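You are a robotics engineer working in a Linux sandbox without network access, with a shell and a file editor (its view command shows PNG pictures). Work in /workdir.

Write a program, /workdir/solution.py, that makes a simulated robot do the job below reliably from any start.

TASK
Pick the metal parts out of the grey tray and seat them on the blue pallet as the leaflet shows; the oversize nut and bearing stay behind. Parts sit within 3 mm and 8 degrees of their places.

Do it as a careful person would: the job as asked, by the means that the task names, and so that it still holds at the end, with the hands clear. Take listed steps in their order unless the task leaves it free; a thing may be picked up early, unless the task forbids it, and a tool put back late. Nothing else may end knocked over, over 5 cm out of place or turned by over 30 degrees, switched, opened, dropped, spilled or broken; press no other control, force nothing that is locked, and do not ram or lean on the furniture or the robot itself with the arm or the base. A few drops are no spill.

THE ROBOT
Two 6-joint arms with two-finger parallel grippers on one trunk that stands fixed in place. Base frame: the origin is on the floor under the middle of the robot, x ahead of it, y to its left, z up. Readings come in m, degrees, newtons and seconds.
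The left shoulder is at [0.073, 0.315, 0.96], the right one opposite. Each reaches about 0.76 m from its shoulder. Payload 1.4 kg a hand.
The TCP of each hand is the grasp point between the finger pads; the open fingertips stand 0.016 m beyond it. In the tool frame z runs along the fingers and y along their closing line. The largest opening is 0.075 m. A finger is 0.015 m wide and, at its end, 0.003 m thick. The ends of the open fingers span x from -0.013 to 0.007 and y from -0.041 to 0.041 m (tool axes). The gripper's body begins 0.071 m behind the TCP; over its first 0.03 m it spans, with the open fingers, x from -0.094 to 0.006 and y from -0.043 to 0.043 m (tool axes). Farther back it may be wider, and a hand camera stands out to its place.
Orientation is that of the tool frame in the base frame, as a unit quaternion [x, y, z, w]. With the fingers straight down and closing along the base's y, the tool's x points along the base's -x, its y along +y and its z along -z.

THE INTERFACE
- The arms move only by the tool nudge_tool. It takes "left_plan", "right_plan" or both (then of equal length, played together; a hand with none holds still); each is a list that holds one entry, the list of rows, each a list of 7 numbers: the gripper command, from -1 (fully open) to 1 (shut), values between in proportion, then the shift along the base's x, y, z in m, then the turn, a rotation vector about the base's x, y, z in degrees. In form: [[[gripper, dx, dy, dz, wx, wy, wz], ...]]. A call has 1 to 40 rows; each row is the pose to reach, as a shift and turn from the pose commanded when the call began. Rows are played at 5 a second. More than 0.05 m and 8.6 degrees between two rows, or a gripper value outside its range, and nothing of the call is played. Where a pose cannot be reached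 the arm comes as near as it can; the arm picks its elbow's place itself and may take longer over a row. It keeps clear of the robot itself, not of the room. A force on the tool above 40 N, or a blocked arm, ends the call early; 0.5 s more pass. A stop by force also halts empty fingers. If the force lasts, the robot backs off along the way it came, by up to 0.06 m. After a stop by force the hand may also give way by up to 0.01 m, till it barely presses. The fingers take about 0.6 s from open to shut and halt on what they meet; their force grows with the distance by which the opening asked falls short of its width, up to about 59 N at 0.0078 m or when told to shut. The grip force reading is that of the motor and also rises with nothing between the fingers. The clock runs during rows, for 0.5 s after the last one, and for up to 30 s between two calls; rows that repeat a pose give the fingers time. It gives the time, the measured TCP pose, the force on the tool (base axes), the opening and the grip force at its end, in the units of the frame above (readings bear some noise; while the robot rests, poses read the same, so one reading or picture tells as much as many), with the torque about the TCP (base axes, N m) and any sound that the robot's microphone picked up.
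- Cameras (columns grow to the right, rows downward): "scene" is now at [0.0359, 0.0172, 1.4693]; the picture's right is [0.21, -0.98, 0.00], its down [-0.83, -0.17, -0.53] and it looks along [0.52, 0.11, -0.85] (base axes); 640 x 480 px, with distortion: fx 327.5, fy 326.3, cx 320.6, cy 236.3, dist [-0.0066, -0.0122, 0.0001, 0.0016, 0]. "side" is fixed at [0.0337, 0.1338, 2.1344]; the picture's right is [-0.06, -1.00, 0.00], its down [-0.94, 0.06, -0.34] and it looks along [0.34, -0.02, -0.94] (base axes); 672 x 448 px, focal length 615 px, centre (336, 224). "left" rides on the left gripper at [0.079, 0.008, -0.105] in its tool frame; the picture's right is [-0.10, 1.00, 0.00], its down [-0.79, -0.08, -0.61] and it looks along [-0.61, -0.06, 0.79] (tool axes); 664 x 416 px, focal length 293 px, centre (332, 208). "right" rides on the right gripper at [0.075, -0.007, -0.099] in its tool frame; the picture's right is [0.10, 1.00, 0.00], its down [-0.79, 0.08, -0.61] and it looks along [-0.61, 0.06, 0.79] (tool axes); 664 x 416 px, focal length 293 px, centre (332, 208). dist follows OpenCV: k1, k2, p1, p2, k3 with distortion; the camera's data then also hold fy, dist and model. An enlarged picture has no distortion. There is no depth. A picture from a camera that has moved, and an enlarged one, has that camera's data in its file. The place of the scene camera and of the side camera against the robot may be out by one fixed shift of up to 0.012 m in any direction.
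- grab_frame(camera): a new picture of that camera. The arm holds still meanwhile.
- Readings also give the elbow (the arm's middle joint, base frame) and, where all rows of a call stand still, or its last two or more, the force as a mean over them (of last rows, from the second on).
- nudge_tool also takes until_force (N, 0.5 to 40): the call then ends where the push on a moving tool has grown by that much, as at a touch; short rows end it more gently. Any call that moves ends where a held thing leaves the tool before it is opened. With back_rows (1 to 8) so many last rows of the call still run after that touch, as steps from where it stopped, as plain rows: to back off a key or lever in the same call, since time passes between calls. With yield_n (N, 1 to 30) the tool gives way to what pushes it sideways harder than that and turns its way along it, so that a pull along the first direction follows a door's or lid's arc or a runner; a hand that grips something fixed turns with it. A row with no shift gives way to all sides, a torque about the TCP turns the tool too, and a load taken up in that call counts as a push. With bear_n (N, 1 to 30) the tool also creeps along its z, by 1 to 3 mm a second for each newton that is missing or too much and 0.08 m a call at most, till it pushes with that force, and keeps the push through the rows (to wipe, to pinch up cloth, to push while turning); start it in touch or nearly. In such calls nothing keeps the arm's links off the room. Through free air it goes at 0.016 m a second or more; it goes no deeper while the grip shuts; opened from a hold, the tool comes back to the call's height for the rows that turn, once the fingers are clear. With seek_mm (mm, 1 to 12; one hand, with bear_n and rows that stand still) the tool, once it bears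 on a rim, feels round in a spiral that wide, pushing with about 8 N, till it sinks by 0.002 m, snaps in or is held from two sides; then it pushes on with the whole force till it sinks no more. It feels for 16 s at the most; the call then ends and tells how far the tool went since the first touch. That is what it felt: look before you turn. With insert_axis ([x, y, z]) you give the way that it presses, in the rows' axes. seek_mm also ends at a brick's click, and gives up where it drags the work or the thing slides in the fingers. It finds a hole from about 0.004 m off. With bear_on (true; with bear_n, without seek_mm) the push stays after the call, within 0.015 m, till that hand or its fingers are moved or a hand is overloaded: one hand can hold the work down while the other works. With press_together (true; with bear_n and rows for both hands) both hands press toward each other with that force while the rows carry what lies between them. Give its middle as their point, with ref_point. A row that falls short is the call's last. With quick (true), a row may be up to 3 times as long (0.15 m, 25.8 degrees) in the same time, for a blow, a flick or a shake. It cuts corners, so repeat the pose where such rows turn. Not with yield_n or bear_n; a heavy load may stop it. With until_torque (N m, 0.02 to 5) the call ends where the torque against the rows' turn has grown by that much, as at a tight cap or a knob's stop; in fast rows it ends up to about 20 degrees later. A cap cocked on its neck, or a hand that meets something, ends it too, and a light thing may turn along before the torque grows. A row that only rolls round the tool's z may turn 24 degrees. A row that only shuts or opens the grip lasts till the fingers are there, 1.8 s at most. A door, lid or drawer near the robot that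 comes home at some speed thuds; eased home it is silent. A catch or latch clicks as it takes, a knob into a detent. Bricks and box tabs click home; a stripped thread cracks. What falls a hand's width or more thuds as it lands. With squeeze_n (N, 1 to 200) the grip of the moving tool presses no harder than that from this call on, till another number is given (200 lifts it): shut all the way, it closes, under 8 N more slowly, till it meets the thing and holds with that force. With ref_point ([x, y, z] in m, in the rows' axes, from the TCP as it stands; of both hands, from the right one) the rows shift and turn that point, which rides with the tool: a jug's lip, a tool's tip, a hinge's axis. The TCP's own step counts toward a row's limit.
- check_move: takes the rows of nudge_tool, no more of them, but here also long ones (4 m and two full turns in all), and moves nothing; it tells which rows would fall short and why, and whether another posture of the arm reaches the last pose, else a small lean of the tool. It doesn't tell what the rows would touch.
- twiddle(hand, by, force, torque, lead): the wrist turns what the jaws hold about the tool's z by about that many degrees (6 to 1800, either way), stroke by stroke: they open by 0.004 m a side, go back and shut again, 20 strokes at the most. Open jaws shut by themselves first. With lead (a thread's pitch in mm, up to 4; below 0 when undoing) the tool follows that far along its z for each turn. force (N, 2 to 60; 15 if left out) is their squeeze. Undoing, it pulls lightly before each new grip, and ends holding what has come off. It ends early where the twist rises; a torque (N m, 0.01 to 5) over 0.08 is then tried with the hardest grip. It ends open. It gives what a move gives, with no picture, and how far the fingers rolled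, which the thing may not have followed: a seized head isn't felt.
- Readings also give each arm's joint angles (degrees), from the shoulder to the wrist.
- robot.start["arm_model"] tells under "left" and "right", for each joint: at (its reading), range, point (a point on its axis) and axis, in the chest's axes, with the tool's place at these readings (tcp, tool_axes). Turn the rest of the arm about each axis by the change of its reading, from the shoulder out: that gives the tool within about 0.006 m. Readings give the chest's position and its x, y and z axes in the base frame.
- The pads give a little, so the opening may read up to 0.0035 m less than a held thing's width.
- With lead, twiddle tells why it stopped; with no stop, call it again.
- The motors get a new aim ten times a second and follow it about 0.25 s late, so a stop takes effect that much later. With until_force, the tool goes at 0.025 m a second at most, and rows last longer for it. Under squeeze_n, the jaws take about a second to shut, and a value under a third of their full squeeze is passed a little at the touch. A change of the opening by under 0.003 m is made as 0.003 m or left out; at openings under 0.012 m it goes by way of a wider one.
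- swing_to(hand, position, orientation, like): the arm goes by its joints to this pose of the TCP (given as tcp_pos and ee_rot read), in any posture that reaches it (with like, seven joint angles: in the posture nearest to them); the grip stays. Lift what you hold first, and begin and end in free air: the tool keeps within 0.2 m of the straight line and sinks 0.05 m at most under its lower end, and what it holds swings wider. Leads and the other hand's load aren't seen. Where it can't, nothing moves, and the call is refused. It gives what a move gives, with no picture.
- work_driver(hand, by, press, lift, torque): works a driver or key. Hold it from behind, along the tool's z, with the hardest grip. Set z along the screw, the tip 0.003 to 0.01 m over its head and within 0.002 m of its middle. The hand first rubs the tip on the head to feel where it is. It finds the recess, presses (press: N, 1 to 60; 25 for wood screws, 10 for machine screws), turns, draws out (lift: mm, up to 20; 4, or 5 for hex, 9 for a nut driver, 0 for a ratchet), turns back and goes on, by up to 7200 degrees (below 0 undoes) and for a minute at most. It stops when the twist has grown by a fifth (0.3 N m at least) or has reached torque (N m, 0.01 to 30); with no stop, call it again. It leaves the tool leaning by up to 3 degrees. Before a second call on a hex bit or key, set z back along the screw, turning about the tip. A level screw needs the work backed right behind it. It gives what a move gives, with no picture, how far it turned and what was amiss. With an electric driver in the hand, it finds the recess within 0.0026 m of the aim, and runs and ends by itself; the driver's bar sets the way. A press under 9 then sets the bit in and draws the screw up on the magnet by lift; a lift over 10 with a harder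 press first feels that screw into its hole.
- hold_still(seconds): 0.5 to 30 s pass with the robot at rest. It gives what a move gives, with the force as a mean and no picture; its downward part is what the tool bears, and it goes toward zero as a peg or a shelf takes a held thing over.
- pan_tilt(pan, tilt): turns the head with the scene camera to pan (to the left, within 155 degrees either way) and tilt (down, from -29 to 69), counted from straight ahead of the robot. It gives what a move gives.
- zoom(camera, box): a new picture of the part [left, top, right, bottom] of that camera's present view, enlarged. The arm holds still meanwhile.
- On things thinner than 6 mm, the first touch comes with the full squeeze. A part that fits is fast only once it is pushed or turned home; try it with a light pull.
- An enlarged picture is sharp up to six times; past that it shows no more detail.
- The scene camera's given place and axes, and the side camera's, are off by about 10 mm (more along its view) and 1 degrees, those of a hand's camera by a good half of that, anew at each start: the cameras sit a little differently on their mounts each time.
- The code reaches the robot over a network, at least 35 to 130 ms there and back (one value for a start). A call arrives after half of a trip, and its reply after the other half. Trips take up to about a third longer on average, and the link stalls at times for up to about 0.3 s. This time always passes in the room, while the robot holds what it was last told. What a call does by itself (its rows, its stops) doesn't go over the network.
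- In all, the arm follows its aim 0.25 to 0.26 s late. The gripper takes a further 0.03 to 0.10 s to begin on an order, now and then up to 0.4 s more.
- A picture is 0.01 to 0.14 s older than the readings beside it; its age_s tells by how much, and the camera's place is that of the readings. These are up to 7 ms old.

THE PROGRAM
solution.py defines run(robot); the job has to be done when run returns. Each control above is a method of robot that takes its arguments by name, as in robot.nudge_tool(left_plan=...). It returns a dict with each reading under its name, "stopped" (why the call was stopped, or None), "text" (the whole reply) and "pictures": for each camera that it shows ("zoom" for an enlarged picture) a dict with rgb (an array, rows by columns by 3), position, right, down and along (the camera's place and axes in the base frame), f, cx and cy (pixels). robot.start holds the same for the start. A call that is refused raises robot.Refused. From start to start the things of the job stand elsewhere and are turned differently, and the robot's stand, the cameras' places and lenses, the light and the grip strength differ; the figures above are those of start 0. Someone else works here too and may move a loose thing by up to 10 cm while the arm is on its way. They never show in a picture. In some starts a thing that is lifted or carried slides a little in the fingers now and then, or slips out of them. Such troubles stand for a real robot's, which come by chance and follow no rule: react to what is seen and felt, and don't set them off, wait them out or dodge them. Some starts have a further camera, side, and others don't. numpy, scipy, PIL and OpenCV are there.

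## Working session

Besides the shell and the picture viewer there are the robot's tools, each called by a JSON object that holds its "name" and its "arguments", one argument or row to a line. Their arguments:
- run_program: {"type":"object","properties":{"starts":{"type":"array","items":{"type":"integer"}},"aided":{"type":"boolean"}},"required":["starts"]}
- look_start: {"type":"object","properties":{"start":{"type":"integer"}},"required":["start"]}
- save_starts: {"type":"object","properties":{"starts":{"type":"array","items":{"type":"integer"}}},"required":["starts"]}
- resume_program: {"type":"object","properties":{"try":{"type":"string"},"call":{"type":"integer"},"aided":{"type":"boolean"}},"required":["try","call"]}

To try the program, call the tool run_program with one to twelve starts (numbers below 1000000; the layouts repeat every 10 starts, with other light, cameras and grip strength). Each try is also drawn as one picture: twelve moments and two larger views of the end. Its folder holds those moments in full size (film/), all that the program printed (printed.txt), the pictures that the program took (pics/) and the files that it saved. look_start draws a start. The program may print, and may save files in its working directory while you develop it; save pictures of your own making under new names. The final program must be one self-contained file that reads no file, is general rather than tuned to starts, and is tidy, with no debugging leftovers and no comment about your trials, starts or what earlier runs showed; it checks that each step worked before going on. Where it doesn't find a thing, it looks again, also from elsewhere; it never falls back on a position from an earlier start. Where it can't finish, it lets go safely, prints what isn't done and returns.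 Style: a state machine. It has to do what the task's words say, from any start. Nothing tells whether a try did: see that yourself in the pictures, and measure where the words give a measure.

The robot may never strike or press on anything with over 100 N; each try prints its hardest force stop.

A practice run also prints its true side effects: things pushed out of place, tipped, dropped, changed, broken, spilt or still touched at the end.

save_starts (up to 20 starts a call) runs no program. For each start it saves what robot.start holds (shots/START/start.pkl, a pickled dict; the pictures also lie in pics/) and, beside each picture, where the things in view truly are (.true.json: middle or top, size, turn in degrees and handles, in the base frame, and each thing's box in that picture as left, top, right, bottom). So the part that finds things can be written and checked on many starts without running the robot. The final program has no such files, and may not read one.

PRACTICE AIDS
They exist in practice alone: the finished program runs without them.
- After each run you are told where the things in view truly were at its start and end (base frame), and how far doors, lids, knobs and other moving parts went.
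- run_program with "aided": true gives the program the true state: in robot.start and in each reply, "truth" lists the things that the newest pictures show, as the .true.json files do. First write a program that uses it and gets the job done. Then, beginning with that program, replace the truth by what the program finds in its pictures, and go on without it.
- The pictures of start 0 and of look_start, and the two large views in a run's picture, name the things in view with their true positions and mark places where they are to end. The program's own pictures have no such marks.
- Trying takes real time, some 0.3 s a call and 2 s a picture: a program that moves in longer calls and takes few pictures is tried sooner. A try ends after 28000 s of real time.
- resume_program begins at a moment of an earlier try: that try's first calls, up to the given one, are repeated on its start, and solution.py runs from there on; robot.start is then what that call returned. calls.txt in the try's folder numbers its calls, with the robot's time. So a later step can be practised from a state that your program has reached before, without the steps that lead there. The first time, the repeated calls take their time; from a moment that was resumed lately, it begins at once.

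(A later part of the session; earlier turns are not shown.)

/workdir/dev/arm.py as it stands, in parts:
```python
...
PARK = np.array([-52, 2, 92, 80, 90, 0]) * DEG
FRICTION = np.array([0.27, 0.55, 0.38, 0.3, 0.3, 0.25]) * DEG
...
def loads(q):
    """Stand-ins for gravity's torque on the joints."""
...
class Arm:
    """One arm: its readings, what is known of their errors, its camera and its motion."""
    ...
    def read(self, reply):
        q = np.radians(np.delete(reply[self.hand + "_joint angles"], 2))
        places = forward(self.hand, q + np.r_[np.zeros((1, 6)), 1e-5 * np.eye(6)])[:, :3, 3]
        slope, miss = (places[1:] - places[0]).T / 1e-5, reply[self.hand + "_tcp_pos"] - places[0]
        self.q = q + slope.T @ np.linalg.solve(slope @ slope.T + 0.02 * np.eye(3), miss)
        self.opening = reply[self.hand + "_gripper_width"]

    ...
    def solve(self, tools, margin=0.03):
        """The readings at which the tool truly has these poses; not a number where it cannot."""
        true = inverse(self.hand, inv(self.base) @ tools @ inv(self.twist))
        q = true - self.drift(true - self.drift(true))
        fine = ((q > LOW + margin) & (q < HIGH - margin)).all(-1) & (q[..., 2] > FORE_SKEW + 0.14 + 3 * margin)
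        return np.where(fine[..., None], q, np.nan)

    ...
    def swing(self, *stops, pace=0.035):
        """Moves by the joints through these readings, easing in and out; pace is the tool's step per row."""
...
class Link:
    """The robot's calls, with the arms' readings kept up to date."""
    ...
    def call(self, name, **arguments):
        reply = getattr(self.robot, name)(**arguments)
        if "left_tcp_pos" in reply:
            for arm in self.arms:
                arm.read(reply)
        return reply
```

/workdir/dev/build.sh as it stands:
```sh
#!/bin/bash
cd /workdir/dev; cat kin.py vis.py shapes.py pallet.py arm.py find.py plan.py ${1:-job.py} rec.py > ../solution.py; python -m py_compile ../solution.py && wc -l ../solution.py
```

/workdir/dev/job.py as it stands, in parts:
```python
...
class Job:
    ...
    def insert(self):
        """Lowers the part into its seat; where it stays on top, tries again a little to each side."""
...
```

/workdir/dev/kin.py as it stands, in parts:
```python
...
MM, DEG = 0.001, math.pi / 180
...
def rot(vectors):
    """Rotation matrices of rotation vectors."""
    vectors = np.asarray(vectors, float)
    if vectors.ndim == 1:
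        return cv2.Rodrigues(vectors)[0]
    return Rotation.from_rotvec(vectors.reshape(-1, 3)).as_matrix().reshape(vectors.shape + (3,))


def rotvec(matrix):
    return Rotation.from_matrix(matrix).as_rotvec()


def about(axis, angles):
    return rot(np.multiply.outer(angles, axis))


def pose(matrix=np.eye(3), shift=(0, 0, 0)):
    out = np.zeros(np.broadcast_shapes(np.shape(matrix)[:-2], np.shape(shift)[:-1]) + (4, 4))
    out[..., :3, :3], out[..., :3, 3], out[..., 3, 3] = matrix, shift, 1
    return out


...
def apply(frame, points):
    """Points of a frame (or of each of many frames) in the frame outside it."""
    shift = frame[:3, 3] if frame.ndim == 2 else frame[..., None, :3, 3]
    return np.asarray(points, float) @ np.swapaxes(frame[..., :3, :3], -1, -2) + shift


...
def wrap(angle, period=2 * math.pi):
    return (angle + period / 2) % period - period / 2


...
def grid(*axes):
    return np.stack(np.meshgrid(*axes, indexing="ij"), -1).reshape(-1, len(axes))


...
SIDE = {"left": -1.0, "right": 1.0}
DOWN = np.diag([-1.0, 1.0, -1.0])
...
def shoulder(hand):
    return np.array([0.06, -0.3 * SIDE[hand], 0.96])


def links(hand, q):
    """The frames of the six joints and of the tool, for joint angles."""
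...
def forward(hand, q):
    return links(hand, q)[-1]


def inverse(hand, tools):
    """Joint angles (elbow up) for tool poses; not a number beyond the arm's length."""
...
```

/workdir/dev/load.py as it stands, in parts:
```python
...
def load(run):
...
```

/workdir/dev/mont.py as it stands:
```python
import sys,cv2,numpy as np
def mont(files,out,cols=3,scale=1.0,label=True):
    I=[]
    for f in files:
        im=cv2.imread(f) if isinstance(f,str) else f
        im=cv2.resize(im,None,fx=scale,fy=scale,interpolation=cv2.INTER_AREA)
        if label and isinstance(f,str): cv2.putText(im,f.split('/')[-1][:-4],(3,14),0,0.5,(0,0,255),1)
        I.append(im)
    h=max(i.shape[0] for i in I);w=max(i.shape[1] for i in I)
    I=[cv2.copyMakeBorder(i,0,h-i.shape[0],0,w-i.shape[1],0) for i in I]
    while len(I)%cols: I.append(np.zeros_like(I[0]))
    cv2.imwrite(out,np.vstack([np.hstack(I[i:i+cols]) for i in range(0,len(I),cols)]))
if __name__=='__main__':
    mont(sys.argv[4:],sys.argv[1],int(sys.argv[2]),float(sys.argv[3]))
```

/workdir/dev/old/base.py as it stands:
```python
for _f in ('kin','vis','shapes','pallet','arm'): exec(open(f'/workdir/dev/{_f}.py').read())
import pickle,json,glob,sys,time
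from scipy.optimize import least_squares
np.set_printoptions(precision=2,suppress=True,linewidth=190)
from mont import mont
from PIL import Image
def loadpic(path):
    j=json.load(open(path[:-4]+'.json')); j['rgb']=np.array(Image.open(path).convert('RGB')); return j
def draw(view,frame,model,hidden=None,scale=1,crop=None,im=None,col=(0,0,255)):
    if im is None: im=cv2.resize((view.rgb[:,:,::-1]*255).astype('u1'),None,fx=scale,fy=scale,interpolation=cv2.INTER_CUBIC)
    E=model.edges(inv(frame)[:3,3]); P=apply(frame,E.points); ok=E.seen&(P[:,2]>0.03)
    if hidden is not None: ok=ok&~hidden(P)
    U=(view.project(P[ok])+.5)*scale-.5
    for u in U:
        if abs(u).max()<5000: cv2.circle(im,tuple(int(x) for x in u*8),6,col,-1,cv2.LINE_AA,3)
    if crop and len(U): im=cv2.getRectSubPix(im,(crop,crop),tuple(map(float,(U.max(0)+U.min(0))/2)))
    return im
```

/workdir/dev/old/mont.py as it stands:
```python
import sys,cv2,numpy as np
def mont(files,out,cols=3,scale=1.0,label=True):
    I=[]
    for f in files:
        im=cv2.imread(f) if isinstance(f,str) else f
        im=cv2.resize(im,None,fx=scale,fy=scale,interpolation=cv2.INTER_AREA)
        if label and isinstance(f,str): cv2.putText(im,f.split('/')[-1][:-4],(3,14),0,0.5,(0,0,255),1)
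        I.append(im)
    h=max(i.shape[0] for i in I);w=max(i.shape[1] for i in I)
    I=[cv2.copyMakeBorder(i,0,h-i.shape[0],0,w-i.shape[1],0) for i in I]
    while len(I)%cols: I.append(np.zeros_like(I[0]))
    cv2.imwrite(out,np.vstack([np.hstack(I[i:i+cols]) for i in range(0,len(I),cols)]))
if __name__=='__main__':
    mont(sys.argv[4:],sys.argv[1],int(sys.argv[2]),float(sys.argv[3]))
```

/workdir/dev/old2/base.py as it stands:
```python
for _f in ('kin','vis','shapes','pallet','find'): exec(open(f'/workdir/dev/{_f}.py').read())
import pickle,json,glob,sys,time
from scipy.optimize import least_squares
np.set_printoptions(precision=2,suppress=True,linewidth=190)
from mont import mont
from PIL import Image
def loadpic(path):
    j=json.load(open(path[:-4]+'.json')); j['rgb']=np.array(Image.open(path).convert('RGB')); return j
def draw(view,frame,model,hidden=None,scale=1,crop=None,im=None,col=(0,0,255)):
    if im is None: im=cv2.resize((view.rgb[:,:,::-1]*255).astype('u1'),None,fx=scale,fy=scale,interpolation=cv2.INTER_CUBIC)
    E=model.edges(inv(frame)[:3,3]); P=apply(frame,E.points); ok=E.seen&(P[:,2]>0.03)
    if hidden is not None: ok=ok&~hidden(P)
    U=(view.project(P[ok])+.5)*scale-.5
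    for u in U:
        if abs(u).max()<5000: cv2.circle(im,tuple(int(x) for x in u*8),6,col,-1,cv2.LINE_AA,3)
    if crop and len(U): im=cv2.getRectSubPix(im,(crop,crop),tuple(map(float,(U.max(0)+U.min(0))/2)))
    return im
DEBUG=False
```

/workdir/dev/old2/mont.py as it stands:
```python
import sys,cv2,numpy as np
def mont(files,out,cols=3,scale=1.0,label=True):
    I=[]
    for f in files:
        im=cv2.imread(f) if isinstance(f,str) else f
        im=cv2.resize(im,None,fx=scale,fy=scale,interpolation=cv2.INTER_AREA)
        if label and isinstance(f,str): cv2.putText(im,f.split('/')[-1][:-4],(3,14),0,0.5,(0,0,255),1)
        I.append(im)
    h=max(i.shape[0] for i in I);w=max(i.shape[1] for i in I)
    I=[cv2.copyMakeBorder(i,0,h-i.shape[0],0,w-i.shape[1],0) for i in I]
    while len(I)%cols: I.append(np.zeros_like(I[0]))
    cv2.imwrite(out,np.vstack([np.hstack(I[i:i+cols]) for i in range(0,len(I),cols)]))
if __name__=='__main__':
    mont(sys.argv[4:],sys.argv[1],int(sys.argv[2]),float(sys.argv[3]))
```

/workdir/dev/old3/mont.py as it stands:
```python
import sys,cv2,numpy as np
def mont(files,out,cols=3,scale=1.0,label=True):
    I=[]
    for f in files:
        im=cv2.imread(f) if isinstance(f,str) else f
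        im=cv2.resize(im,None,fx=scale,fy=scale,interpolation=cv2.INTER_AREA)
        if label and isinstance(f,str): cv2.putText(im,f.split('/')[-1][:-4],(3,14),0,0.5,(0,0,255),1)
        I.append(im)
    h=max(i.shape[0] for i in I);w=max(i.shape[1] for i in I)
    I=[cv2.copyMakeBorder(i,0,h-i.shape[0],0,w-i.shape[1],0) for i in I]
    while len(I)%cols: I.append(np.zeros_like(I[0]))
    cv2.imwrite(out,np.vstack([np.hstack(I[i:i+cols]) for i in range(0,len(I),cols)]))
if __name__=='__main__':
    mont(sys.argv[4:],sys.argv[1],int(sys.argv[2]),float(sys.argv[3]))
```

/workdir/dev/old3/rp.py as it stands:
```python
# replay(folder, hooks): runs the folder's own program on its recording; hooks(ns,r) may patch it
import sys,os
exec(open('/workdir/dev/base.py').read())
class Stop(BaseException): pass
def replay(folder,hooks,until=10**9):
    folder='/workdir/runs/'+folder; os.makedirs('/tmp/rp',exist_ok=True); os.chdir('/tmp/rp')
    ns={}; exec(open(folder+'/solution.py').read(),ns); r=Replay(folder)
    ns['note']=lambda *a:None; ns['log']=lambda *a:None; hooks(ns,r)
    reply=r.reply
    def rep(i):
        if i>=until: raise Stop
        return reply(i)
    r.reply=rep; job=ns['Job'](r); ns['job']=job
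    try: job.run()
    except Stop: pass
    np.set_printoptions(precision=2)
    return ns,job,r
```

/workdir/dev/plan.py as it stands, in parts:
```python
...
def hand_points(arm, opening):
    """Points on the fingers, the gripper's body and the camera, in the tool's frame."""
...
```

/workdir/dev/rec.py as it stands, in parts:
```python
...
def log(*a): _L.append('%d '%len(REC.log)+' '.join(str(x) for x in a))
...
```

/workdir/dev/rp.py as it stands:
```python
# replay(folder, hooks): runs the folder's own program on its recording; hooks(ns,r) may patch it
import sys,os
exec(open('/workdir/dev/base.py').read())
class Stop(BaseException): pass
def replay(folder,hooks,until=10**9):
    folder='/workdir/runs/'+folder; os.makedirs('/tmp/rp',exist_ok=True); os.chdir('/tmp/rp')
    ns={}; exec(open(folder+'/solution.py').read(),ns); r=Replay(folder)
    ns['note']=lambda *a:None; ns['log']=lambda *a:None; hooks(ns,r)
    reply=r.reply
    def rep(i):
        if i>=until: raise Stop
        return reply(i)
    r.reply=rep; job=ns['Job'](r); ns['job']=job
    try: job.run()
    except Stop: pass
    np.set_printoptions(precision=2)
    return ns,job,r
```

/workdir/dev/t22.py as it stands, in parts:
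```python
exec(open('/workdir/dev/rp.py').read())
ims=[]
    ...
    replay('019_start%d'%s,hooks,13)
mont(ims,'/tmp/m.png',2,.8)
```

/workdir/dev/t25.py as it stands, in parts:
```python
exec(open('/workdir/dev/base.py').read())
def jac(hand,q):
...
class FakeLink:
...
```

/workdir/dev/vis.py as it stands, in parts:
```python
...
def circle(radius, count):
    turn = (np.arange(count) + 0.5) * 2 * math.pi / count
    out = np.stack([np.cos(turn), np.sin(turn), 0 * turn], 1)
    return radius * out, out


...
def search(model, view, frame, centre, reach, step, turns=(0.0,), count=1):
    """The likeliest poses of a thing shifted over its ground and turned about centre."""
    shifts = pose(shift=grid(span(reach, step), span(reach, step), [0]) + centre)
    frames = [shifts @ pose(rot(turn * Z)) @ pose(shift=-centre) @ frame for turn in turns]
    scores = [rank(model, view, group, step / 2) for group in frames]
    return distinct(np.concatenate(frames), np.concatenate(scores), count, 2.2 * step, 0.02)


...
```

```bash
cd /workdir/dev; export OMP_NUM_THREADS=1; cat > t23.py <<'E'
exec(open('/workdir/dev/rp.py').read())
s,hand,lo,hi=sys.argv[1],sys.argv[2],int(sys.argv[3]),int(sys.argv[4])
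def hooks(ns,r):
    A=ns['Arm']; old=A.send; st={}
    def send(self,cmds,**k):
        i0=r.i; q0=self.q; C=st.get(self.hand,forward(self.hand,self.command)); ok=old(self,cmds,**k)
        for n,kk,a in r.log[i0:r.i]:
            row=np.array(kk[self.hand+'_plan'][0][-1]); C=pose(rot(row[4:]*DEG)@C[:3,:3],C[:3,3]+row[1:4])
        st[self.hand]=C
        if self.hand==hand and r.i>=lo:
            p=lambda v,f='%5.1f':''.join(f%x for x in v)
            print(r.i,'q',p(self.q/DEG,'%4.0f'),'|dq',p(np.clip((self.q-q0)/DEG,-9,9),'%3.0f'),'|q-acc',p((self.q-inverse(hand,C))/DEG),'|mm',p((forward(hand,self.q)-C)[:3,3]*1e3,'%4.0f'),'|own',p((forward(hand,self.command)-C)[:3,3]*1e3,'%4.0f'))
        return ok
    A.send=send
replay(s,hooks,hi)
E
python t23.py 019_start24 left 240 345
```

```text
246 q   25  57  43  47  76 -20 |dq   9  9 -9 -9 -9 -9 |q-acc  -0.2 -0.4 -0.9  0.8  0.4  0.2 |mm    2   3   8 |own   -0  -0  -0
248 q   26  58  56  33  79 -14 |dq   1  1  9 -9  3  6 |q-acc  -0.2 -0.6  0.1  0.2 -0.4 -0.1 |mm    0   1   5 |own   -0  -0  -0
249 q   26  58  55  33  79 -14 |dq  -0 -0 -1  1  0 -0 |q-acc   0.2 -0.9 -0.1  0.3 -0.2  0.2 |mm    0  -3  10 |own   -0  -0  -0
250 q   26  58  54  33  79 -14 |dq   0  0 -0 -0  0  0 |q-acc  -0.3 -0.8 -0.7  0.3 -0.3 -0.2 |mm    5   0  12 |own   -0  -0  -0
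251 q   26  58  55  32  79 -14 |dq   0  0  1 -0  0 -0 |q-acc  -0.2 -0.4 -0.6  0.5 -0.2 -0.2 |mm    2   1   6 |own   -0  -0  -0
252 q   26  58  56  32  79 -14 |dq  -0 -0  0 -0 -0  0 |q-acc   0.1 -0.5 -0.0 -0.1  0.2 -0.2 |mm    1  -1   5 |own   -0  -0  -0
253 q   26  58  56  32  78 -14 |dq  -0  0  0 -0 -0  0 |q-acc   0.1 -0.5  0.0 -0.2 -0.1  0.0 |mm    1  -2   5 |own   -0  -0  -0
254 q   26  58  51  38  78 -13 |dq  -0 -1 -4  6 -0  0 |q-acc   0.2  1.2 -0.3  0.6  0.2 -0.1 |mm   -3   0 -11 |own   -0  -0  -0
255 q   62  54  69  21  91   6 |dq   9 -4  9 -9  9  9 |q-acc  -0.0 -1.1  0.3  0.7 -0.3  0.0 |mm   -1   1   8 |own   -0  -0  -0
256 q   62  58  71  17  91   6 |dq  -0  3  1 -5  0 -0 |q-acc   0.3 -0.7 -0.1  0.6 -0.1  0.2 |mm   -3  -3   7 |own   -0  -0  -0
257 q   62  58  71  15  90   6 |dq  -0  0  0 -1 -0  0 |q-acc   0.3 -1.4 -0.1  0.5  0.1  0.2 |mm   -1  -4  13 |own   -0  -0  -0
258 q   61  58  71  15  91   5 |dq  -0  0 -0  0  0 -0 |q-acc   0.1 -1.3 -0.1  0.5  0.3 -0.0 |mm    1  -3  13 |own   -0  -0  -0
259 q   61  56  69  19  91   5 |dq  -0 -2 -1  4 -0 -0 |q-acc   0.2  1.2  0.2 -0.3  0.2  0.2 |mm   -3   2 -13 |own   -0  -0  -0
261 q  -52   2  92  80  90   0 |dq  -9 -9  9  9 -1 -5 |q-acc   0.3  0.4 -0.3 -0.3  0.2  0.3 |mm    2   2  -1 |own   -0  -0  -0
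288 q   16  56  40  82  88 -46 |dq   9  9 -9  2 -2 -9 |q-acc  -0.2 -1.2  1.4 -0.8 -0.2  0.4 |mm   -0   1   3 |own   -0  -0  -0
290 q   17  55  57  67  89 -55 |dq   1 -2  9 -9  1 -9 |q-acc  -0.0 -0.4 -0.6  0.7 -0.1  0.4 |mm    0  -0   5 |own   -0  -0  -0
291 q   17  55  57  66  90 -56 |dq  -0 -0  1 -1  0 -0 |q-acc  -0.1 -0.5 -0.1 -0.2  0.1  0.1 |mm    2   0   4 |own   -0  -0  -0
292 q   17  54  52  72  90 -56 |dq   0 -1 -5  6  0 -0 |q-acc  -0.1  0.8 -0.4 -0.0 -0.2  0.3 |mm    0  -0  -5 |own   -0  -0  -0
293 q   62  59  58  62  90 -85 |dq   9  5  6 -9  0 -9 |q-acc   0.1  1.5 -0.8  0.5 -0.2  0.5 |mm   -3   2 -10 |own   -0  -0  -0
294 q   61  58  59  61  90 -85 |dq  -0 -0  0 -0  0 -1 |q-acc   0.0  1.1 -0.3  0.1 -0.1  0.0 |mm   -1   1  -8 |own   -0  -0  -0
295 q   61  57  58  62  90 -85 |dq  -0 -1 -0  0 -0  0 |q-acc   0.4  1.8 -0.3  0.0  0.1 -0.1 |mm   -4   1 -14 |own   -1   1  -8
296 q   61  57  63  56  90 -85 |dq  -0  0  4 -6  0 -0 |q-acc   0.3 -1.0  0.6 -0.2 -0.3  0.3 |mm   -2  -2   6 |own   -1   1  -8
297 q   61  58  63  54  90 -85 |dq   0  1  0 -1 -0 -0 |q-acc  -0.0 -1.0  0.9 -0.1  0.3  0.2 |mm    0   2   4 |own   -1   1  -8
298 q   61  58  63  54  90 -85 |dq  -0  0 -0 -0 -0 -0 |q-acc  -0.1 -0.8  0.9 -0.1  0.1  0.2 |mm    0   2   3 |own   -1   1  -8
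299 q   61  56  60  59  90 -85 |dq   0 -2 -3  4  0 -0 |q-acc  -0.0  1.7 -0.2  0.0  0.2  0.2 |mm   -1   4 -13 |own   -1   1  -8
301 q  -51   2  90  81  91   1 |dq  -9 -9  9  9  2  9 |q-acc   0.3  0.6 -0.2 -0.1  0.1 -0.4 |mm    2   1  -2 |own   -1   1  -8
327 q   11  38  73  66  91  -4 |dq   9  9 -9 -9 -1 -5 |q-acc  -0.2 -0.6  0.3  0.1  0.0  0.5 |mm   -1   1   3 |own   -1   1  -8
329 q   10  41  81  54  91   1 |dq  -0  3  9 -9  0  5 |q-acc   0.4 -0.8 -0.3  0.3  0.2 -0.2 |mm    2  -2   7 |own   -1   1  -8
330 q   10  41  81  54  91   1 |dq   0  0 -0  0 -0  0 |q-acc   0.4 -0.8 -0.3  0.3  0.2 -0.2 |mm    2  -2   7 |own   -1   1  -8
331 q   10  40  76  61  91   1 |dq   0 -1 -5  7  0  1 |q-acc   0.0  1.3  0.5 -0.5 -0.2 -0.2 |mm   -3  -0 -11 |own   -1   1  -8
332 q  -51   2  90  81  91   1 |dq  -9 -9  9  9 -1 -1 |q-acc   0.2  0.6  0.1 -0.9  0.2 -0.0 |mm    3   3  -3 |own   -1   1  -8
336 q   10  38  73  66  91   1 |dq   9  9 -9 -9 -0  0 |q-acc  -0.3 -0.9  0.8 -0.2 -0.1  0.3 |mm   -1   2   3 |own   -1   1  -8
338 q   10  41  81  55  91   4 |dq  -0  3  8 -9  0  3 |q-acc   0.2 -0.6 -0.6  0.4  0.2 -0.2 |mm    3  -1   7 |own   -1   1  -8
339 q   10  41  81  55  91   4 |dq   0  0  0  0 -0  0 |q-acc   0.2 -0.6 -0.6  0.4  0.2 -0.2 |mm    3  -1   7 |own   -1   1  -8
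340 q   10  40  76  62  91   4 |dq   0 -1 -5  7  0  1 |q-acc   0.0  1.0  0.5 -0.2 -0.2 -0.2 |mm   -3  -0  -9 |own   -1   1  -8
341 q  -51   3  89  82  91   1 |dq  -9 -9  9  9 -0 -3 |q-acc   0.4  0.8 -0.9 -0.1  0.4  0.2 |mm    3   3   0 |own   -1   1  -8
345 q    9  39  72  67  91   6 |dq   9  9 -9 -9 -0  5 |q-acc  -0.4 -0.2  0.2  0.4 -0.3 -0.2 |mm   -2   3   1 |own   -1   1  -8
```

```bash
cd /workdir/dev; cat > exp7.py <<'E'
def run(robot):
    import pickle
    link=Link(robot); out=[]
    for arm in link.arms: arm.swing(PARK)
    def rows_to(arm,path):
        o=forward(arm.hand,arm.command); T=forward(arm.hand,path)
        return np.c_[[-1.0]*len(T),T[:,:3,3]-o[:3,3],np.degrees(rotvec(T[:,:3,:3]@o[:3,:3].T))].tolist()
    def sync(arm,q):
        T=forward(arm.hand,q); r=link.call('swing_to',hand=arm.hand,position=T[:3,3].tolist(),orientation=Rotation.from_matrix(T[:3,:3]).as_quat().tolist(),like=np.insert(q/DEG,2,0).tolist())
        arm.command=q; log('sync',r['time_s'],(arm.q-q)/DEG,[l for l in r['text'].split('\n') if not l.startswith(('left_','right_','chest','head','time'))])
    READY=np.array([-10,15,90,65,90,0])*DEG
    arm=link.arms[0]
    for k in range(3):
        arm.swing(READY); log('at',robot.log[-1][2]['time_s'],(arm.q-arm.command)/DEG)
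        arm.command=arm.command+np.array([1,-2,2,1,1,2])*DEG*(k>0)
        arm.swing(READY+[.2,.1,-.1,0,.1,.1]); log('offset',robot.log[-1][2]['time_s'],(arm.q-arm.command)/DEG)
        sync(arm,arm.q if k<2 else READY)
        for s in (1,-1,1,-1):
            arm.swing(READY+s*np.array([.1,.1,.1,.1,.1,.1])); log('  after',(arm.q-arm.command)/DEG)
    arm.swing(PARK)
    dice=np.random.default_rng(1)
    for arm in link.arms:
        arm.swing(READY); n=0
        while n<260:
            x,y,z,pitch,roll,spin=dice.uniform([.12,-.6,.745,-60,-35,-118],[.42,.6,1.0,60,35,118])
            head=math.atan2(y-shoulder(arm.hand)[1],x-.06)
            T=pose(about(Z,head)@about(-Y,pitch*DEG)@about(X,roll*DEG*dice.uniform())@DOWN@about(Z,spin*DEG),[x,y,z])
            q=arm.solve(T)
            if np.isnan(q[0]) or q[0]<-1.2 or not (q[0]>1.0 or q[2]>1.9 or q[1]<-.1): continue
            n+=1; path=np.linspace(arm.command,q,21)[1:]
            try: r=robot.check_move(**{arm.hand+'_plan':[rows_to(arm,path)]})
            except robot.Refused as e: log('refused',e); continue
            out.append((arm.hand,path,r['text']))
        arm.swing(PARK)
    pickle.dump(out,open('checks.pkl','wb'))
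E
./build.sh exp7.py
```

```text
1680 ../solution.py
```

{"name": "run_program", "arguments": {
  "starts": [1],
  "aided": true
}}

```text
start 1: the program ran to its end; ended at 103 s after 548 calls; force stops 0; side effects: none; picture: runs/020_start1/film.png
truly, at the start (base frame, m): kit pallet middle [0.451, -0.28, 0.761], turned -18.0 degrees; cap screw middle [0.406, 0.221, 0.812], turned 14.0 degrees; cap screw middle [0.429, -0.003, 0.812], turned -7.0 degrees; bronze bush middle [0.479, 0.243, 0.817], turned -83.0 degrees; bronze bush middle [0.425, 0.071, 0.817], turned -83.0 degrees; shaft collar middle [0.509, -0.015, 0.811], turned 117.0 degrees; shaft collar middle [0.352, 0.099, 0.811], turned -8.0 degrees; toothed pulley middle [0.411, 0.142, 0.817], turned -83.0 degrees; ball bearing middle [0.338, 0.163, 0.811], turned -83.0 degrees; steel nut middle [0.499, 0.115, 0.811], turned -69.0 degrees; steel nut middle [0.324, 0.226, 0.811], turned -42.0 degrees; parallel key middle [0.481, 0.173, 0.81], turned -21.0 degrees; parallel key middle [0.363, -0.025, 0.81], turned 21.0 degrees; oversize nut middle [0.345, 0.039, 0.813], turned -63.0 degrees; leaflet middle [0.743, -0.211, 0.873], turned -83.0 degrees; oversize bearing middle [0.493, 0.05, 0.811], turned -83.0 degrees
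truly, at the end (base frame, m): kit pallet middle [0.451, -0.28, 0.761], turned -18.0 degrees; cap screw middle [0.406, 0.221, 0.812], turned 14.0 degrees; cap screw middle [0.429, -0.003, 0.812], turned -7.0 degrees; bronze bush middle [0.479, 0.243, 0.817], turned -83.0 degrees; bronze bush middle [0.425, 0.071, 0.817], turned -83.0 degrees; shaft collar middle [0.509, -0.015, 0.811], turned 117.0 degrees; shaft collar middle [0.352, 0.099, 0.811], turned -8.0 degrees; toothed pulley middle [0.411, 0.142, 0.817], turned -83.0 degrees; ball bearing middle [0.338, 0.163, 0.811], turned -83.0 degrees; steel nut middle [0.499, 0.115, 0.811], turned -69.0 degrees; steel nut middle [0.324, 0.226, 0.811], turned -42.0 degrees; parallel key middle [0.481, 0.173, 0.81], turned -21.0 degrees; parallel key middle [0.363, -0.025, 0.81], turned 21.0 degrees
real 166 cpu 3
```

```bash
cd /workdir/runs/020_start1; head -30 log.txt | cut -c1-250; python - <<'E'
import pickle
C=pickle.load(open('checks.pkl','rb')); print(len(C))
bad=[c for c in C if 'short' in c[2] and 'no row' not in c[2]]; print(len(bad)); print(C[0][2][:300]); print(bad[0][2][:700]); print(bad[5][2][:700])
E
```

```text
3 at 8.2 [-0.4 -0.4  0.5  0.2 -0.4 -0.4]
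4 offset 9.6 [-0.3 -0.9  0.8 -0.3 -0.5 -0.4]
5 sync 10.4 [-0.  -0.1  0.  -0.  -0.1 -0. ] []
6   after [ 0.4 -0.5 -0.6 -0.2 -0.3  0. ]
7   after [0.3 0.7 0.7 0.4 0.7 0.6]
8   after [-0.3 -0.5 -0.7 -0.  -0.4 -0.3]
9   after [0.2 0.4 0.9 0.3 0.4 0.2]
10 at 20.2 [-0.1 -0.3 -1.  -0.1 -0.3 -0.2]
11 offset 21.6 [-1.6  1.  -1.2 -0.6 -1.7 -2.7]
12 sync 22.4 [-0.  -0.1  0.1 -0.  -0.1  0.1] []
13   after [ 0.3  0.4 -0.2 -0.3 -0.4 -0.3]
14   after [0.4 0.6 0.9 0.3 0.6 0.4]
15   after [-0.3 -0.3 -0.9 -0.1 -0.4 -0.6]
16   after [0.2 0.7 0.9 0.1 0.4 0.3]
17 at 32.3 [-0.1 -0.5 -0.6 -0.4 -0.5 -0.3]
18 offset 33.7 [-1.6  0.8 -0.8 -0.9 -1.5 -2.9]
19 sync 34.7 [ 0.3  1.  -0.9 -0.2  0.6  0.2] []
20   after [-0.1 -0.9  0.1 -0.7 -0.4 -0.4]
21   after [0.4 0.6 0.7 0.1 0.5 0.7]
22   after [-0.2 -0.5 -0.7 -0.1 -0.3 -0.4]
23   after [0.2 0.6 0.9 0.3 0.4 0.4]
520
128
left hand would fall short: row 20 (row 20: the arm would meet the robot's body; short by 0.007 m and 1.0 degrees; no clear posture reaches the last pose from here; it does with the tool turned by [-3.0, -10.0, -11.0] degrees about the base axes)
left hand would fall short: row 20 (row 20: the arm would meet the robot's body; short by 0.007 m and 1.0 degrees; no clear posture reaches the last pose from here; it does with the tool turned by [-3.0, -10.0, -11.0] degrees about the base axes)
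left hand would fall short: row 20 (row 20: the arm would meet the robot's body; short by 0.009 m and 1.0 degrees; no clear posture reaches the last pose from here)
```

```bash
cd /workdir/dev; export OMP_NUM_THREADS=1; cat > t26.py <<'E'
exec(open('/workdir/dev/base.py').read())
import re
C=pickle.load(open('/workdir/runs/020_start1/checks.pkl','rb'))
ok=[];bad=[]
for hand,path,t in C:
    m=re.search(r'\(row (\d+): ([^;]*);',t)
    m0=re.search(r'short: rows? (\d+)',t)
    k=int(m0.group(1))-1 if m0 else 20
    ok+=[(hand,q) for q in path[max(0,k-6):k]]
    if m0: bad.append((hand,path[k],m.group(2)))
print(collections.Counter(b[2] for b in bad))
B=np.array([b[1] for b in bad if 'body' in b[2]]); O=np.array([o[1] for o in ok])
np.savez('/tmp/sc.npz',B=B,O=O)
im=np.full((700,1400,3),255,'u1')
for Q,c,r in((O,(0,180,0),1),(B,(0,0,255),3)):
    L=links('left',Q); w=L[4][:,:3,3]; 
    for q,p,t in zip(Q/DEG,w,L[-1][:,:3,3]):
        cv2.circle(im,(int(250+q[0]*4.5),int(700-(q[2]-20)*4.3)),r,c,-1)
        cv2.circle(im,(int(750+np.hypot(*(p-shoulder('left'))[:2])*1200),int(350-(p[2]-.96)*1200)),r,c,-1)
for a in range(-40,101,20): cv2.putText(im,str(a),(int(250+a*4.5),695),0,.4,(0,0,0))
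for a in range(40,181,20): cv2.putText(im,str(a),(5,int(700-(a-20)*4.3)),0,.4,(0,0,0))
for a in range(0,6): cv2.putText(im,'%.1f'%(a/10),(750+a*120,695),0,.4,(0,0,0))
for a in range(-2,3): cv2.putText(im,'%.1f'%(a/10),(720,350-a*120),0,.4,(0,0,0))
cv2.imwrite('/tmp/m.png',im)
E
python t26.py
```

```text
Counter({"the arm would meet the robot's body": 118, 'the arm would meet the other arm': 4, 'joint 6 at its end (1 is at the shoulder)': 3, "the arm can't take that pose from this posture": 2, 'the arm is stretched': 1})
```

View /tmp/m.png

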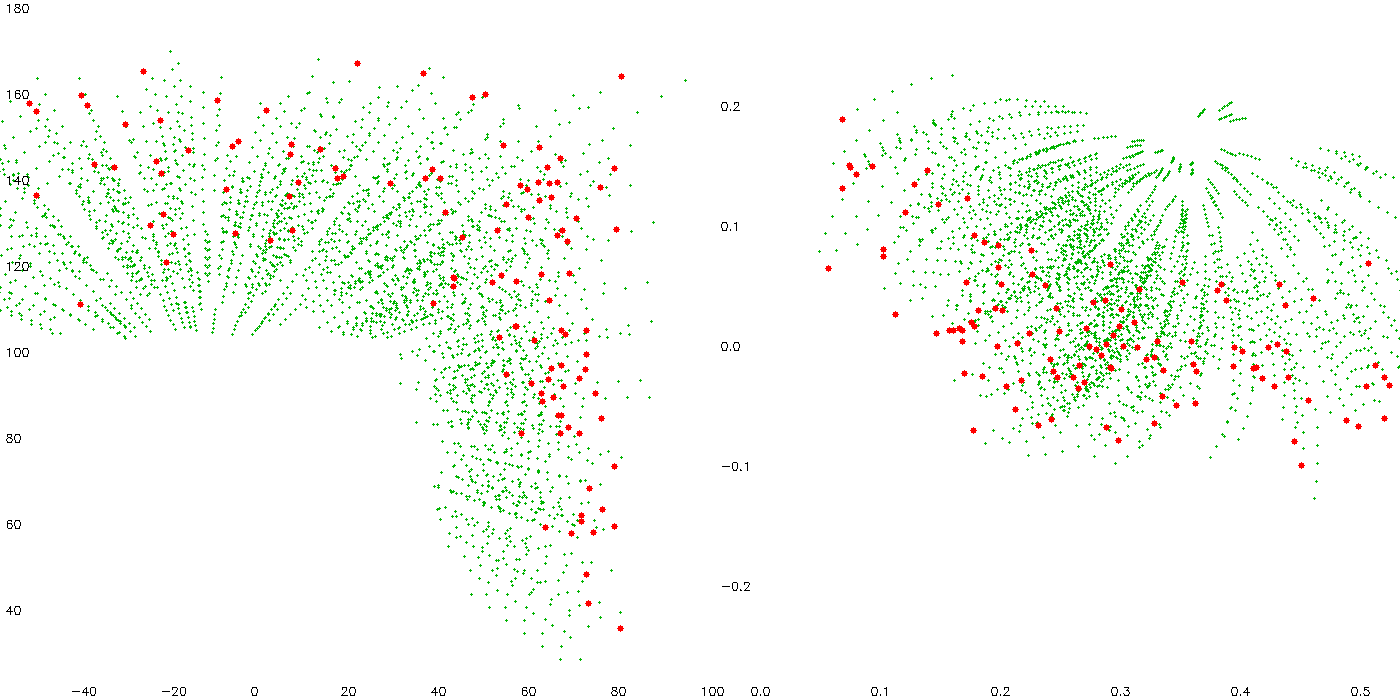

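```bash
cd /workdir/dev; export OMP_NUM_THREADS=1; cat > t27.py <<'E'
exec(open('/workdir/dev/base.py').read())
D=np.load('/tmp/sc.npz'); B,O=D['B'],D['O']
B=np.vstack([B,np.array([[-39.2,21.4,136.5,10,90,1],[72.3,61,50,72,92,-67],[4,-32,146,43,105,-10],[73.3,62,46,70,84,-89],[40,-20,162,5,104,19],[-23,-8,159.5,7,89,-8]])*DEG])
class A: mount=pose(rot([0,-.66,0])@rot([0,0,math.pi/2]),[.079,.008,-.104])
P=hand_points(A,.075)
im=np.full((700,1400,3),255,'u1')
for Q,c,r in((O,(0,180,0),1),(B,(0,0,255),3)):
    W=apply(forward('left',Q),P); k=W[...,0].argmin(1); p=W[np.arange(len(Q)),k]
    for x,y,z in p:
        cv2.circle(im,(int(x*1800+50),int(350-(z-.96)*1200)),r,c,-1)
        cv2.circle(im,(int(x*1800+750),int(350-y*600)),r,c,-1)
    if r==3: print(np.sort(p[:,0])[-12:],p[-6:]); 
for a in range(0,4): cv2.putText(im,'%.1f'%(a/10),(50+a*180,695),0,.4,(0,0,0)); cv2.putText(im,'%.1f'%(a/10),(750+a*180,695),0,.4,(0,0,0))
for a in range(-2,3): cv2.putText(im,'%.2f'%(a/10+.96),(0,350-a*120),0,.4,(0,0,0)); cv2.putText(im,'%.1f'%(a/5),(700,350-a*120),0,.4,(0,0,0))
cv2.imwrite('/tmp/m.png',im)
E
python t27.py
```

```text
[0.15 0.15 0.15 0.15 0.15 0.15 0.16 0.16 0.16 0.16 0.16 0.16] [[ 0.16  0.41  0.85]
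 [ 0.14 -0.15  0.87]
 [ 0.1   0.33  0.97]
 [ 0.13 -0.15  0.88]
 [ 0.1   0.21  0.86]
 [ 0.1   0.36  0.87]]
```

View /tmp/m.png

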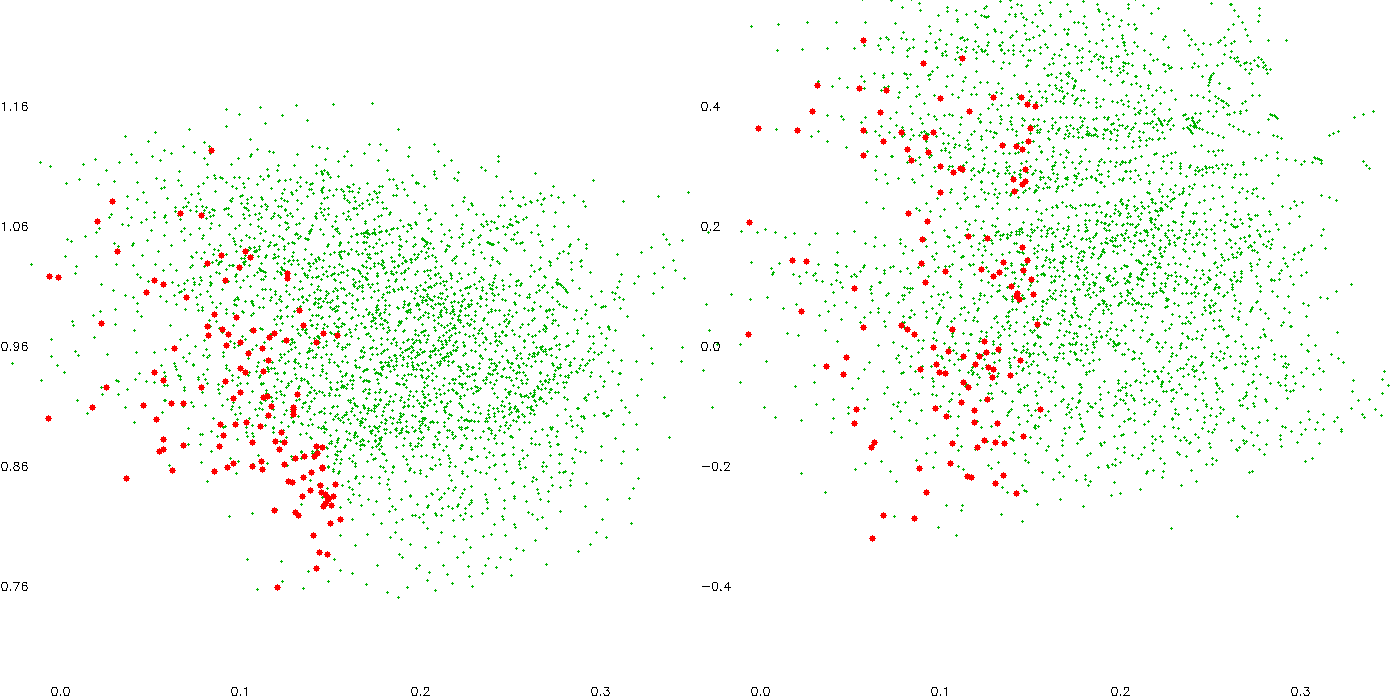

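```bash
cd /workdir/dev; export OMP_NUM_THREADS=1; cat > t28.py <<'E'
exec(open('/workdir/dev/t25.py').read().split("if __name__")[0])
import re
D=np.load('/tmp/sc.npz'); B,O=D['B'],D['O']
B=np.vstack([B,np.array([[-39.2,21.4,136.5,10,90,1],[72.3,61,50,72,92,-67],[4,-32,146,43,105,-10],[73.3,62,46,70,84,-89],[40,-20,162,5,104,19],[-23,-8,159.5,7,89,-8]])*DEG])
BULK=np.vstack([grid([-.094,.006],[-.052,.052],[-.065,-.175]),grid([.1],[-.02,.02],[-.11]),grid([0],[-.04,.04],[.016])])
for lim in(.165,.175,.185):
    f=lambda Q:(lambda W:((W[...,0]<lim-.02*(W[...,2]>.92))&(abs(W[...,1])<.5)&(W[...,2]<1.12)).any(-1))(apply(forward('left',Q),BULK))
    print(lim,f(B).mean(),f(O).mean(),f(np.array([PARK,np.array([-25,-5,88,55,90,0])*DEG])),B[~f(B)]/DEG)
for hand,path,t in pickle.load(open('/workdir/runs/020_start1/checks.pkl','rb')):
    m=re.search(r'\(row (\d+): ([^;]*);',t)
    if m and 'body' not in m.group(2): print(hand,(path[int(m.group(1))-1]/DEG).round(),t[28:150])
rows=[]
for folder in ['019_start%d'%s for s in(20,22,23,24,25,28,29)]+['017_start17','017_start3','018_start13']:
  R=pickle.load(open('/workdir/runs/%s/rec.pkl'%folder,'rb'))
  for hand in SIDE:
    arm=Arm(FakeLink(R['start']),hand); C=forward(hand,arm.q)
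    for i,(n,k,a) in enumerate(R['log']):
        if n!='nudge_tool' or hand+'_plan' not in k: continue
        if a['stopped'] or 'out of reach' in a['text']: break
        rs=np.array(k[hand+'_plan'][0]); Ts=pose(rot(rs[:,4:]*DEG)@C[:3,:3],C[:3,3]+rs[:,1:4]); Q=inverse(hand,np.r_[C[None],Ts]); C=Ts[-1]; arm.read(a)
        if len(rs)<4 or len(rs)==40 or np.isnan(Q).any(): continue
        d=np.diff(Q[-5:],axis=0); mono=(abs(np.sign(d).sum(0))==4)&(abs(d.sum(0))>2.5*DEG)
        up=Ts[-1][2,3]-Ts[-3][2,3]
        rows.append(np.r_[hash(folder+hand)%1000,np.sign(d.sum(0))*mono,wrap(Q[-1]-arm.q)/DEG,loads(arm.q)+[0,1.3,.95,0,0,0],len(rs)])
D=np.array(rows)
for j in range(6):
    S=D[(D[:,1+j]!=0)&(abs(D[:,7+j])<2.5)]; w,lag,l=S[:,1+j],S[:,7+j],S[:,13+j]
    A=np.c_[w,w*abs(l),np.ones(len(S)),l]; c=np.linalg.lstsq(A,lag,rcond=None)[0]
    per=[np.mean((w*lag)[S[:,0]==u]) for u in np.unique(S[:,0])]
    print(j,len(S),'w,w|l|,1,l',c,'res %.2f'%(A@c-lag).std(),'old %.2f'%np.sqrt(((lag-w*FRICTION[j]/DEG)**2).mean()),'l',np.percentile(abs(l),[10,50,90]),'per-arm sd %.2f'%np.std(per))
E
python t28.py
```

```text
0.165 0.967741935483871 0.25 [False False] [[ 23.96  25.74 168.01 -58.    82.16  80.11]
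 [ 55.01  17.92 129.26  22.91  87.42 -66.26]
 [ 65.67  64.11  60.21  78.19  91.97 -52.42]
 [-39.2   21.4  136.5   10.    90.     1.  ]]
0.175 1.0 0.30480769230769234 [False False] []
0.185 1.0 0.3631410256410256 [False False] []
left [  75.   52.   97.  -12.   99. -104.] row 19, 20 (row 19: the arm can't take that pose from this posture; short by 0.035 m and 259.0 degrees; no clear posture r
left [ 83.  44.  58.  39. 108.  78.] row 20 (row 20: the arm would meet the other arm; short by 0.003 m and 0.0 degrees; no clear posture reaches the last pose
left [  65.   -7.  128.   15.   70. -109.] row 20 (row 20: joint 6 at its end (1 is at the shoulder); short by 0.011 m and 113.0 degrees; another posture of the arm 
right [ 79. -20. 130.  41.  87. -98.]  row 20 (row 20: joint 6 at its end (1 is at the shoulder); short by 0.01 m and 127.0 degrees; another posture of the arm 
right [78. 48. 70.  5. 85.  0.]  row 19, 20 (row 19: the arm would meet the other arm; short by 0.013 m and 1.0 degrees; no clear posture reaches the last
right [ 83.   1. 124.  55.  94. -94.]  row 19, 20 (row 19: joint 6 at its end (1 is at the shoulder); short by 0.009 m and 132.0 degrees; another posture of the
right [  63.   58.   61.   36.   93. -111.]  row 20 (row 20: the arm can't take that pose from this posture; short by 0.036 m and 300.0 degrees; another posture of th
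right [  66.   76.   53.   -6.   70. -107.]  row 19 (row 19: the arm is stretched; short by 0.047 m and 298.0 degrees; another posture of the arm reaches the last pos
right [ 74.  56.  33.  60.  95. 102.]  row 20 (row 20: the arm would meet the other arm; short by 0.011 m and 1.0 degrees; no clear posture reaches the last pos
right [ 83.  52.  69.   5.  92. -78.]  row 20 (row 20: the arm would meet the other arm; short by 0.043 m and 6.0 degrees; no clear posture reaches the last pos
0 340 w,w|l|,1,l [ 0.29  0.   -0.    0.  ] res 0.14 old 0.14 l [0. 0. 0.] per-arm sd 0.06
1 551 w,w|l|,1,l [ 0.39  0.32  0.2  -0.23] res 0.36 old 0.44 l [0.85 1.28 1.75] per-arm sd 0.09
2 542 w,w|l|,1,l [ 0.74 -0.27 -0.81  0.74] res 0.56 old 0.57 l [0.92 1.02 1.14] per-arm sd 0.14
3 634 w,w|l|,1,l [ 0.36  0.34  0.03 -0.47] res 0.44 old 0.51 l [0.02 0.13 0.52] per-arm sd 0.11
4 46 w,w|l|,1,l [ 0.42  0.38 -0.02  0.05] res 0.16 old 0.28 l [0.   0.31 0.52] per-arm sd 0.12
5 224 w,w|l|,1,l [ 0.39  0.   -0.02  0.  ] res 0.20 old 0.25 l [0. 0. 0.] per-arm sd 0.11
```

```bash
cd /workdir/dev; export OMP_NUM_THREADS=1; cat > moved.py <<'E'
# when things moved while not in a hand (from the truth of aided runs)
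import pickle,sys,numpy as np
np.set_printoptions(precision=3,suppress=True)
for run in sys.argv[1].split(','):
    R=pickle.load(open('/workdir/runs/%s/rec.pkl'%run,'rb')); last={}
    for i,(n,k,a) in enumerate(R['log']):
        for t in a.get('truth') or []:
            name=t.get('name') or t.get('thing')
            if not any(w in name for w in sys.argv[2].split(',')): continue
            p=np.array(t.get('middle',t.get('top')))
            if name in last and np.linalg.norm(p-last[name][1])>.0025: print(run,name,'calls',last[name][0],i+1,last[name][1],'->',p,t.get('turn_deg',t.get('turn')))
            last[name]=(i+1,p)
E
python - <<'E'
import pickle
R=pickle.load(open('/workdir/runs/019_start22/rec.pkl','rb')); print([l[2]['truth'] for l in R['log'] if l[2].get('truth')][0][:2])
E
python moved.py 019_start20,019_start22,019_start23,019_start24,019_start25,019_start28,019_start29 pallet,tray,oversize,leaflet
cd ../runs; python ../dev/mont.py /tmp/m.png 3 0.75 019_start24/n054[89]_pallet* 019_start24/n055*_pallet* 019_start24/n056*_pallet* 019_start24/n067*_pallet* 019_start28/n040*_pallet* 019_start28/n041*_pallet* 019_start28/n042[0-3]_locate* 019_start28/n006[23]_take*; ls 019_start24/n05[4-6]*pallet* 019_start28/n04*
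```

```text
[{'name': 'kit pallet', 'centre': [0.468, -0.264, 0.761], 'size': [0.26, 0.172, 0.043], 'yaw': 64.0, 'tilt': 0, 'foot_top_z': [0.74, 0.783]}, {'name': 'cap screw', 'centre': [0.491, 0.262, 0.812], 'size': [0.018, 0.018, 0.057], 'yaw': 9.0, 'tilt': 86, 'foot_top_z': [0.8, 0.825]}]
019_start24/n0551_pallet_.jpg
019_start24/n0554_pallet_.jpg
019_start24/n0562_pallet_.jpg
019_start24/n0565_pallet_.jpg
019_start24/n0568_pallet_.jpg
019_start28/n0401_held_bearing.jpg
019_start28/n0402_pallet_.jpg
019_start28/n0404_held_bearing.jpg
019_start28/n0405_pallet_.jpg
019_start28/n0410_sits_pulley.jpg
019_start28/n0415_held_bearing.jpg
019_start28/n0416_pallet_.jpg
019_start28/n0418_held_bearing.jpg
019_start28/n0419_pallet_.jpg
019_start28/n0422_locate_Pallet.jpg
019_start28/n0423_locate_Pallet.jpg
019_start28/n0424_locate_Pallet.jpg
019_start28/n0425_locate_Pallet.jpgTraceback (most recent call last):
  File "/workdir/dev/moved.py", line 11, in <module>
    if name in last and np.linalg.norm(p-last[name][1])>.0025: print(run,name,'calls',last[name][0],i+1,last[name][1],'->',p,t.get('turn_deg',t.get('turn')))
                                       ~^~~~~~~~~~~~~~
TypeError: unsupported operand type(s) for -: 'NoneType' and 'NoneType'
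[ WARN:0@0.015] global loadsave.cpp:275 findDecoder imread_('019_start24/n054[89]_pallet*'): can't open/read file: check file path/integrity
Traceback (most recent call last):
  File "/workdir/runs/../dev/mont.py", line 14, in <module>
    mont(sys.argv[4:],sys.argv[1],int(sys.argv[2]),float(sys.argv[3]))
    ~~~~^^^^^^^^^^^^^^^^^^^^^^^^^^^^^^^^^^^^^^^^^^^^^^^^^^^^^^^^^^^^^^
  File "/workdir/runs/../dev/mont.py", line 6, in mont
    im=cv2.resize(im,None,fx=scale,fy=scale,interpolation=cv2.INTER_AREA)
cv2.error: OpenCV(4.12.0) /io/opencv/modules/imgproc/src/resize.cpp:4208: error: (-215:Assertion failed) !ssize.empty() in function 'resize'
```

```bash
cd /workdir/dev; export OMP_NUM_THREADS=1; sed -i "s/p=np.array(t.get('middle',t.get('top')))/p=np.array(t['centre'])/; s/t.get('turn_deg',t.get('turn'))/t['yaw']/" moved.py
python moved.py 019_start20,019_start22,019_start23,019_start24,019_start25,019_start28,019_start29 pallet,tray,oversize,leaflet
cd ../runs; python ../dev/mont.py /tmp/m.png 3 0.75 019_start24/n055*_pallet* 019_start24/n0568_pallet* 019_start28/n040*_pallet* 019_start28/n0419_pallet* 019_start28/n0422_locate* 019_start28/n006*_take* 019_start28/n018*_take*
```

```text
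019_start22 kit pallet calls 360 361 [ 0.468 -0.264  0.761] -> [ 0.467 -0.279  0.761] 66.0
019_start22 oversize bearing calls 360 361 [0.558 0.081 0.811] -> [ 0.565 -0.023  0.811] -98.0
019_start22 oversize nut calls 360 361 [0.41  0.088 0.813] -> [0.42  0.005 0.813] -78.0
019_start22 grey picking tray calls 360 386 [0.485 0.147 0.799] -> [0.504 0.055 0.799] -8.0
019_start22 oversize nut calls 460 461 [0.42  0.006 0.813] -> [0.418 0.008 0.813] -79.0
```

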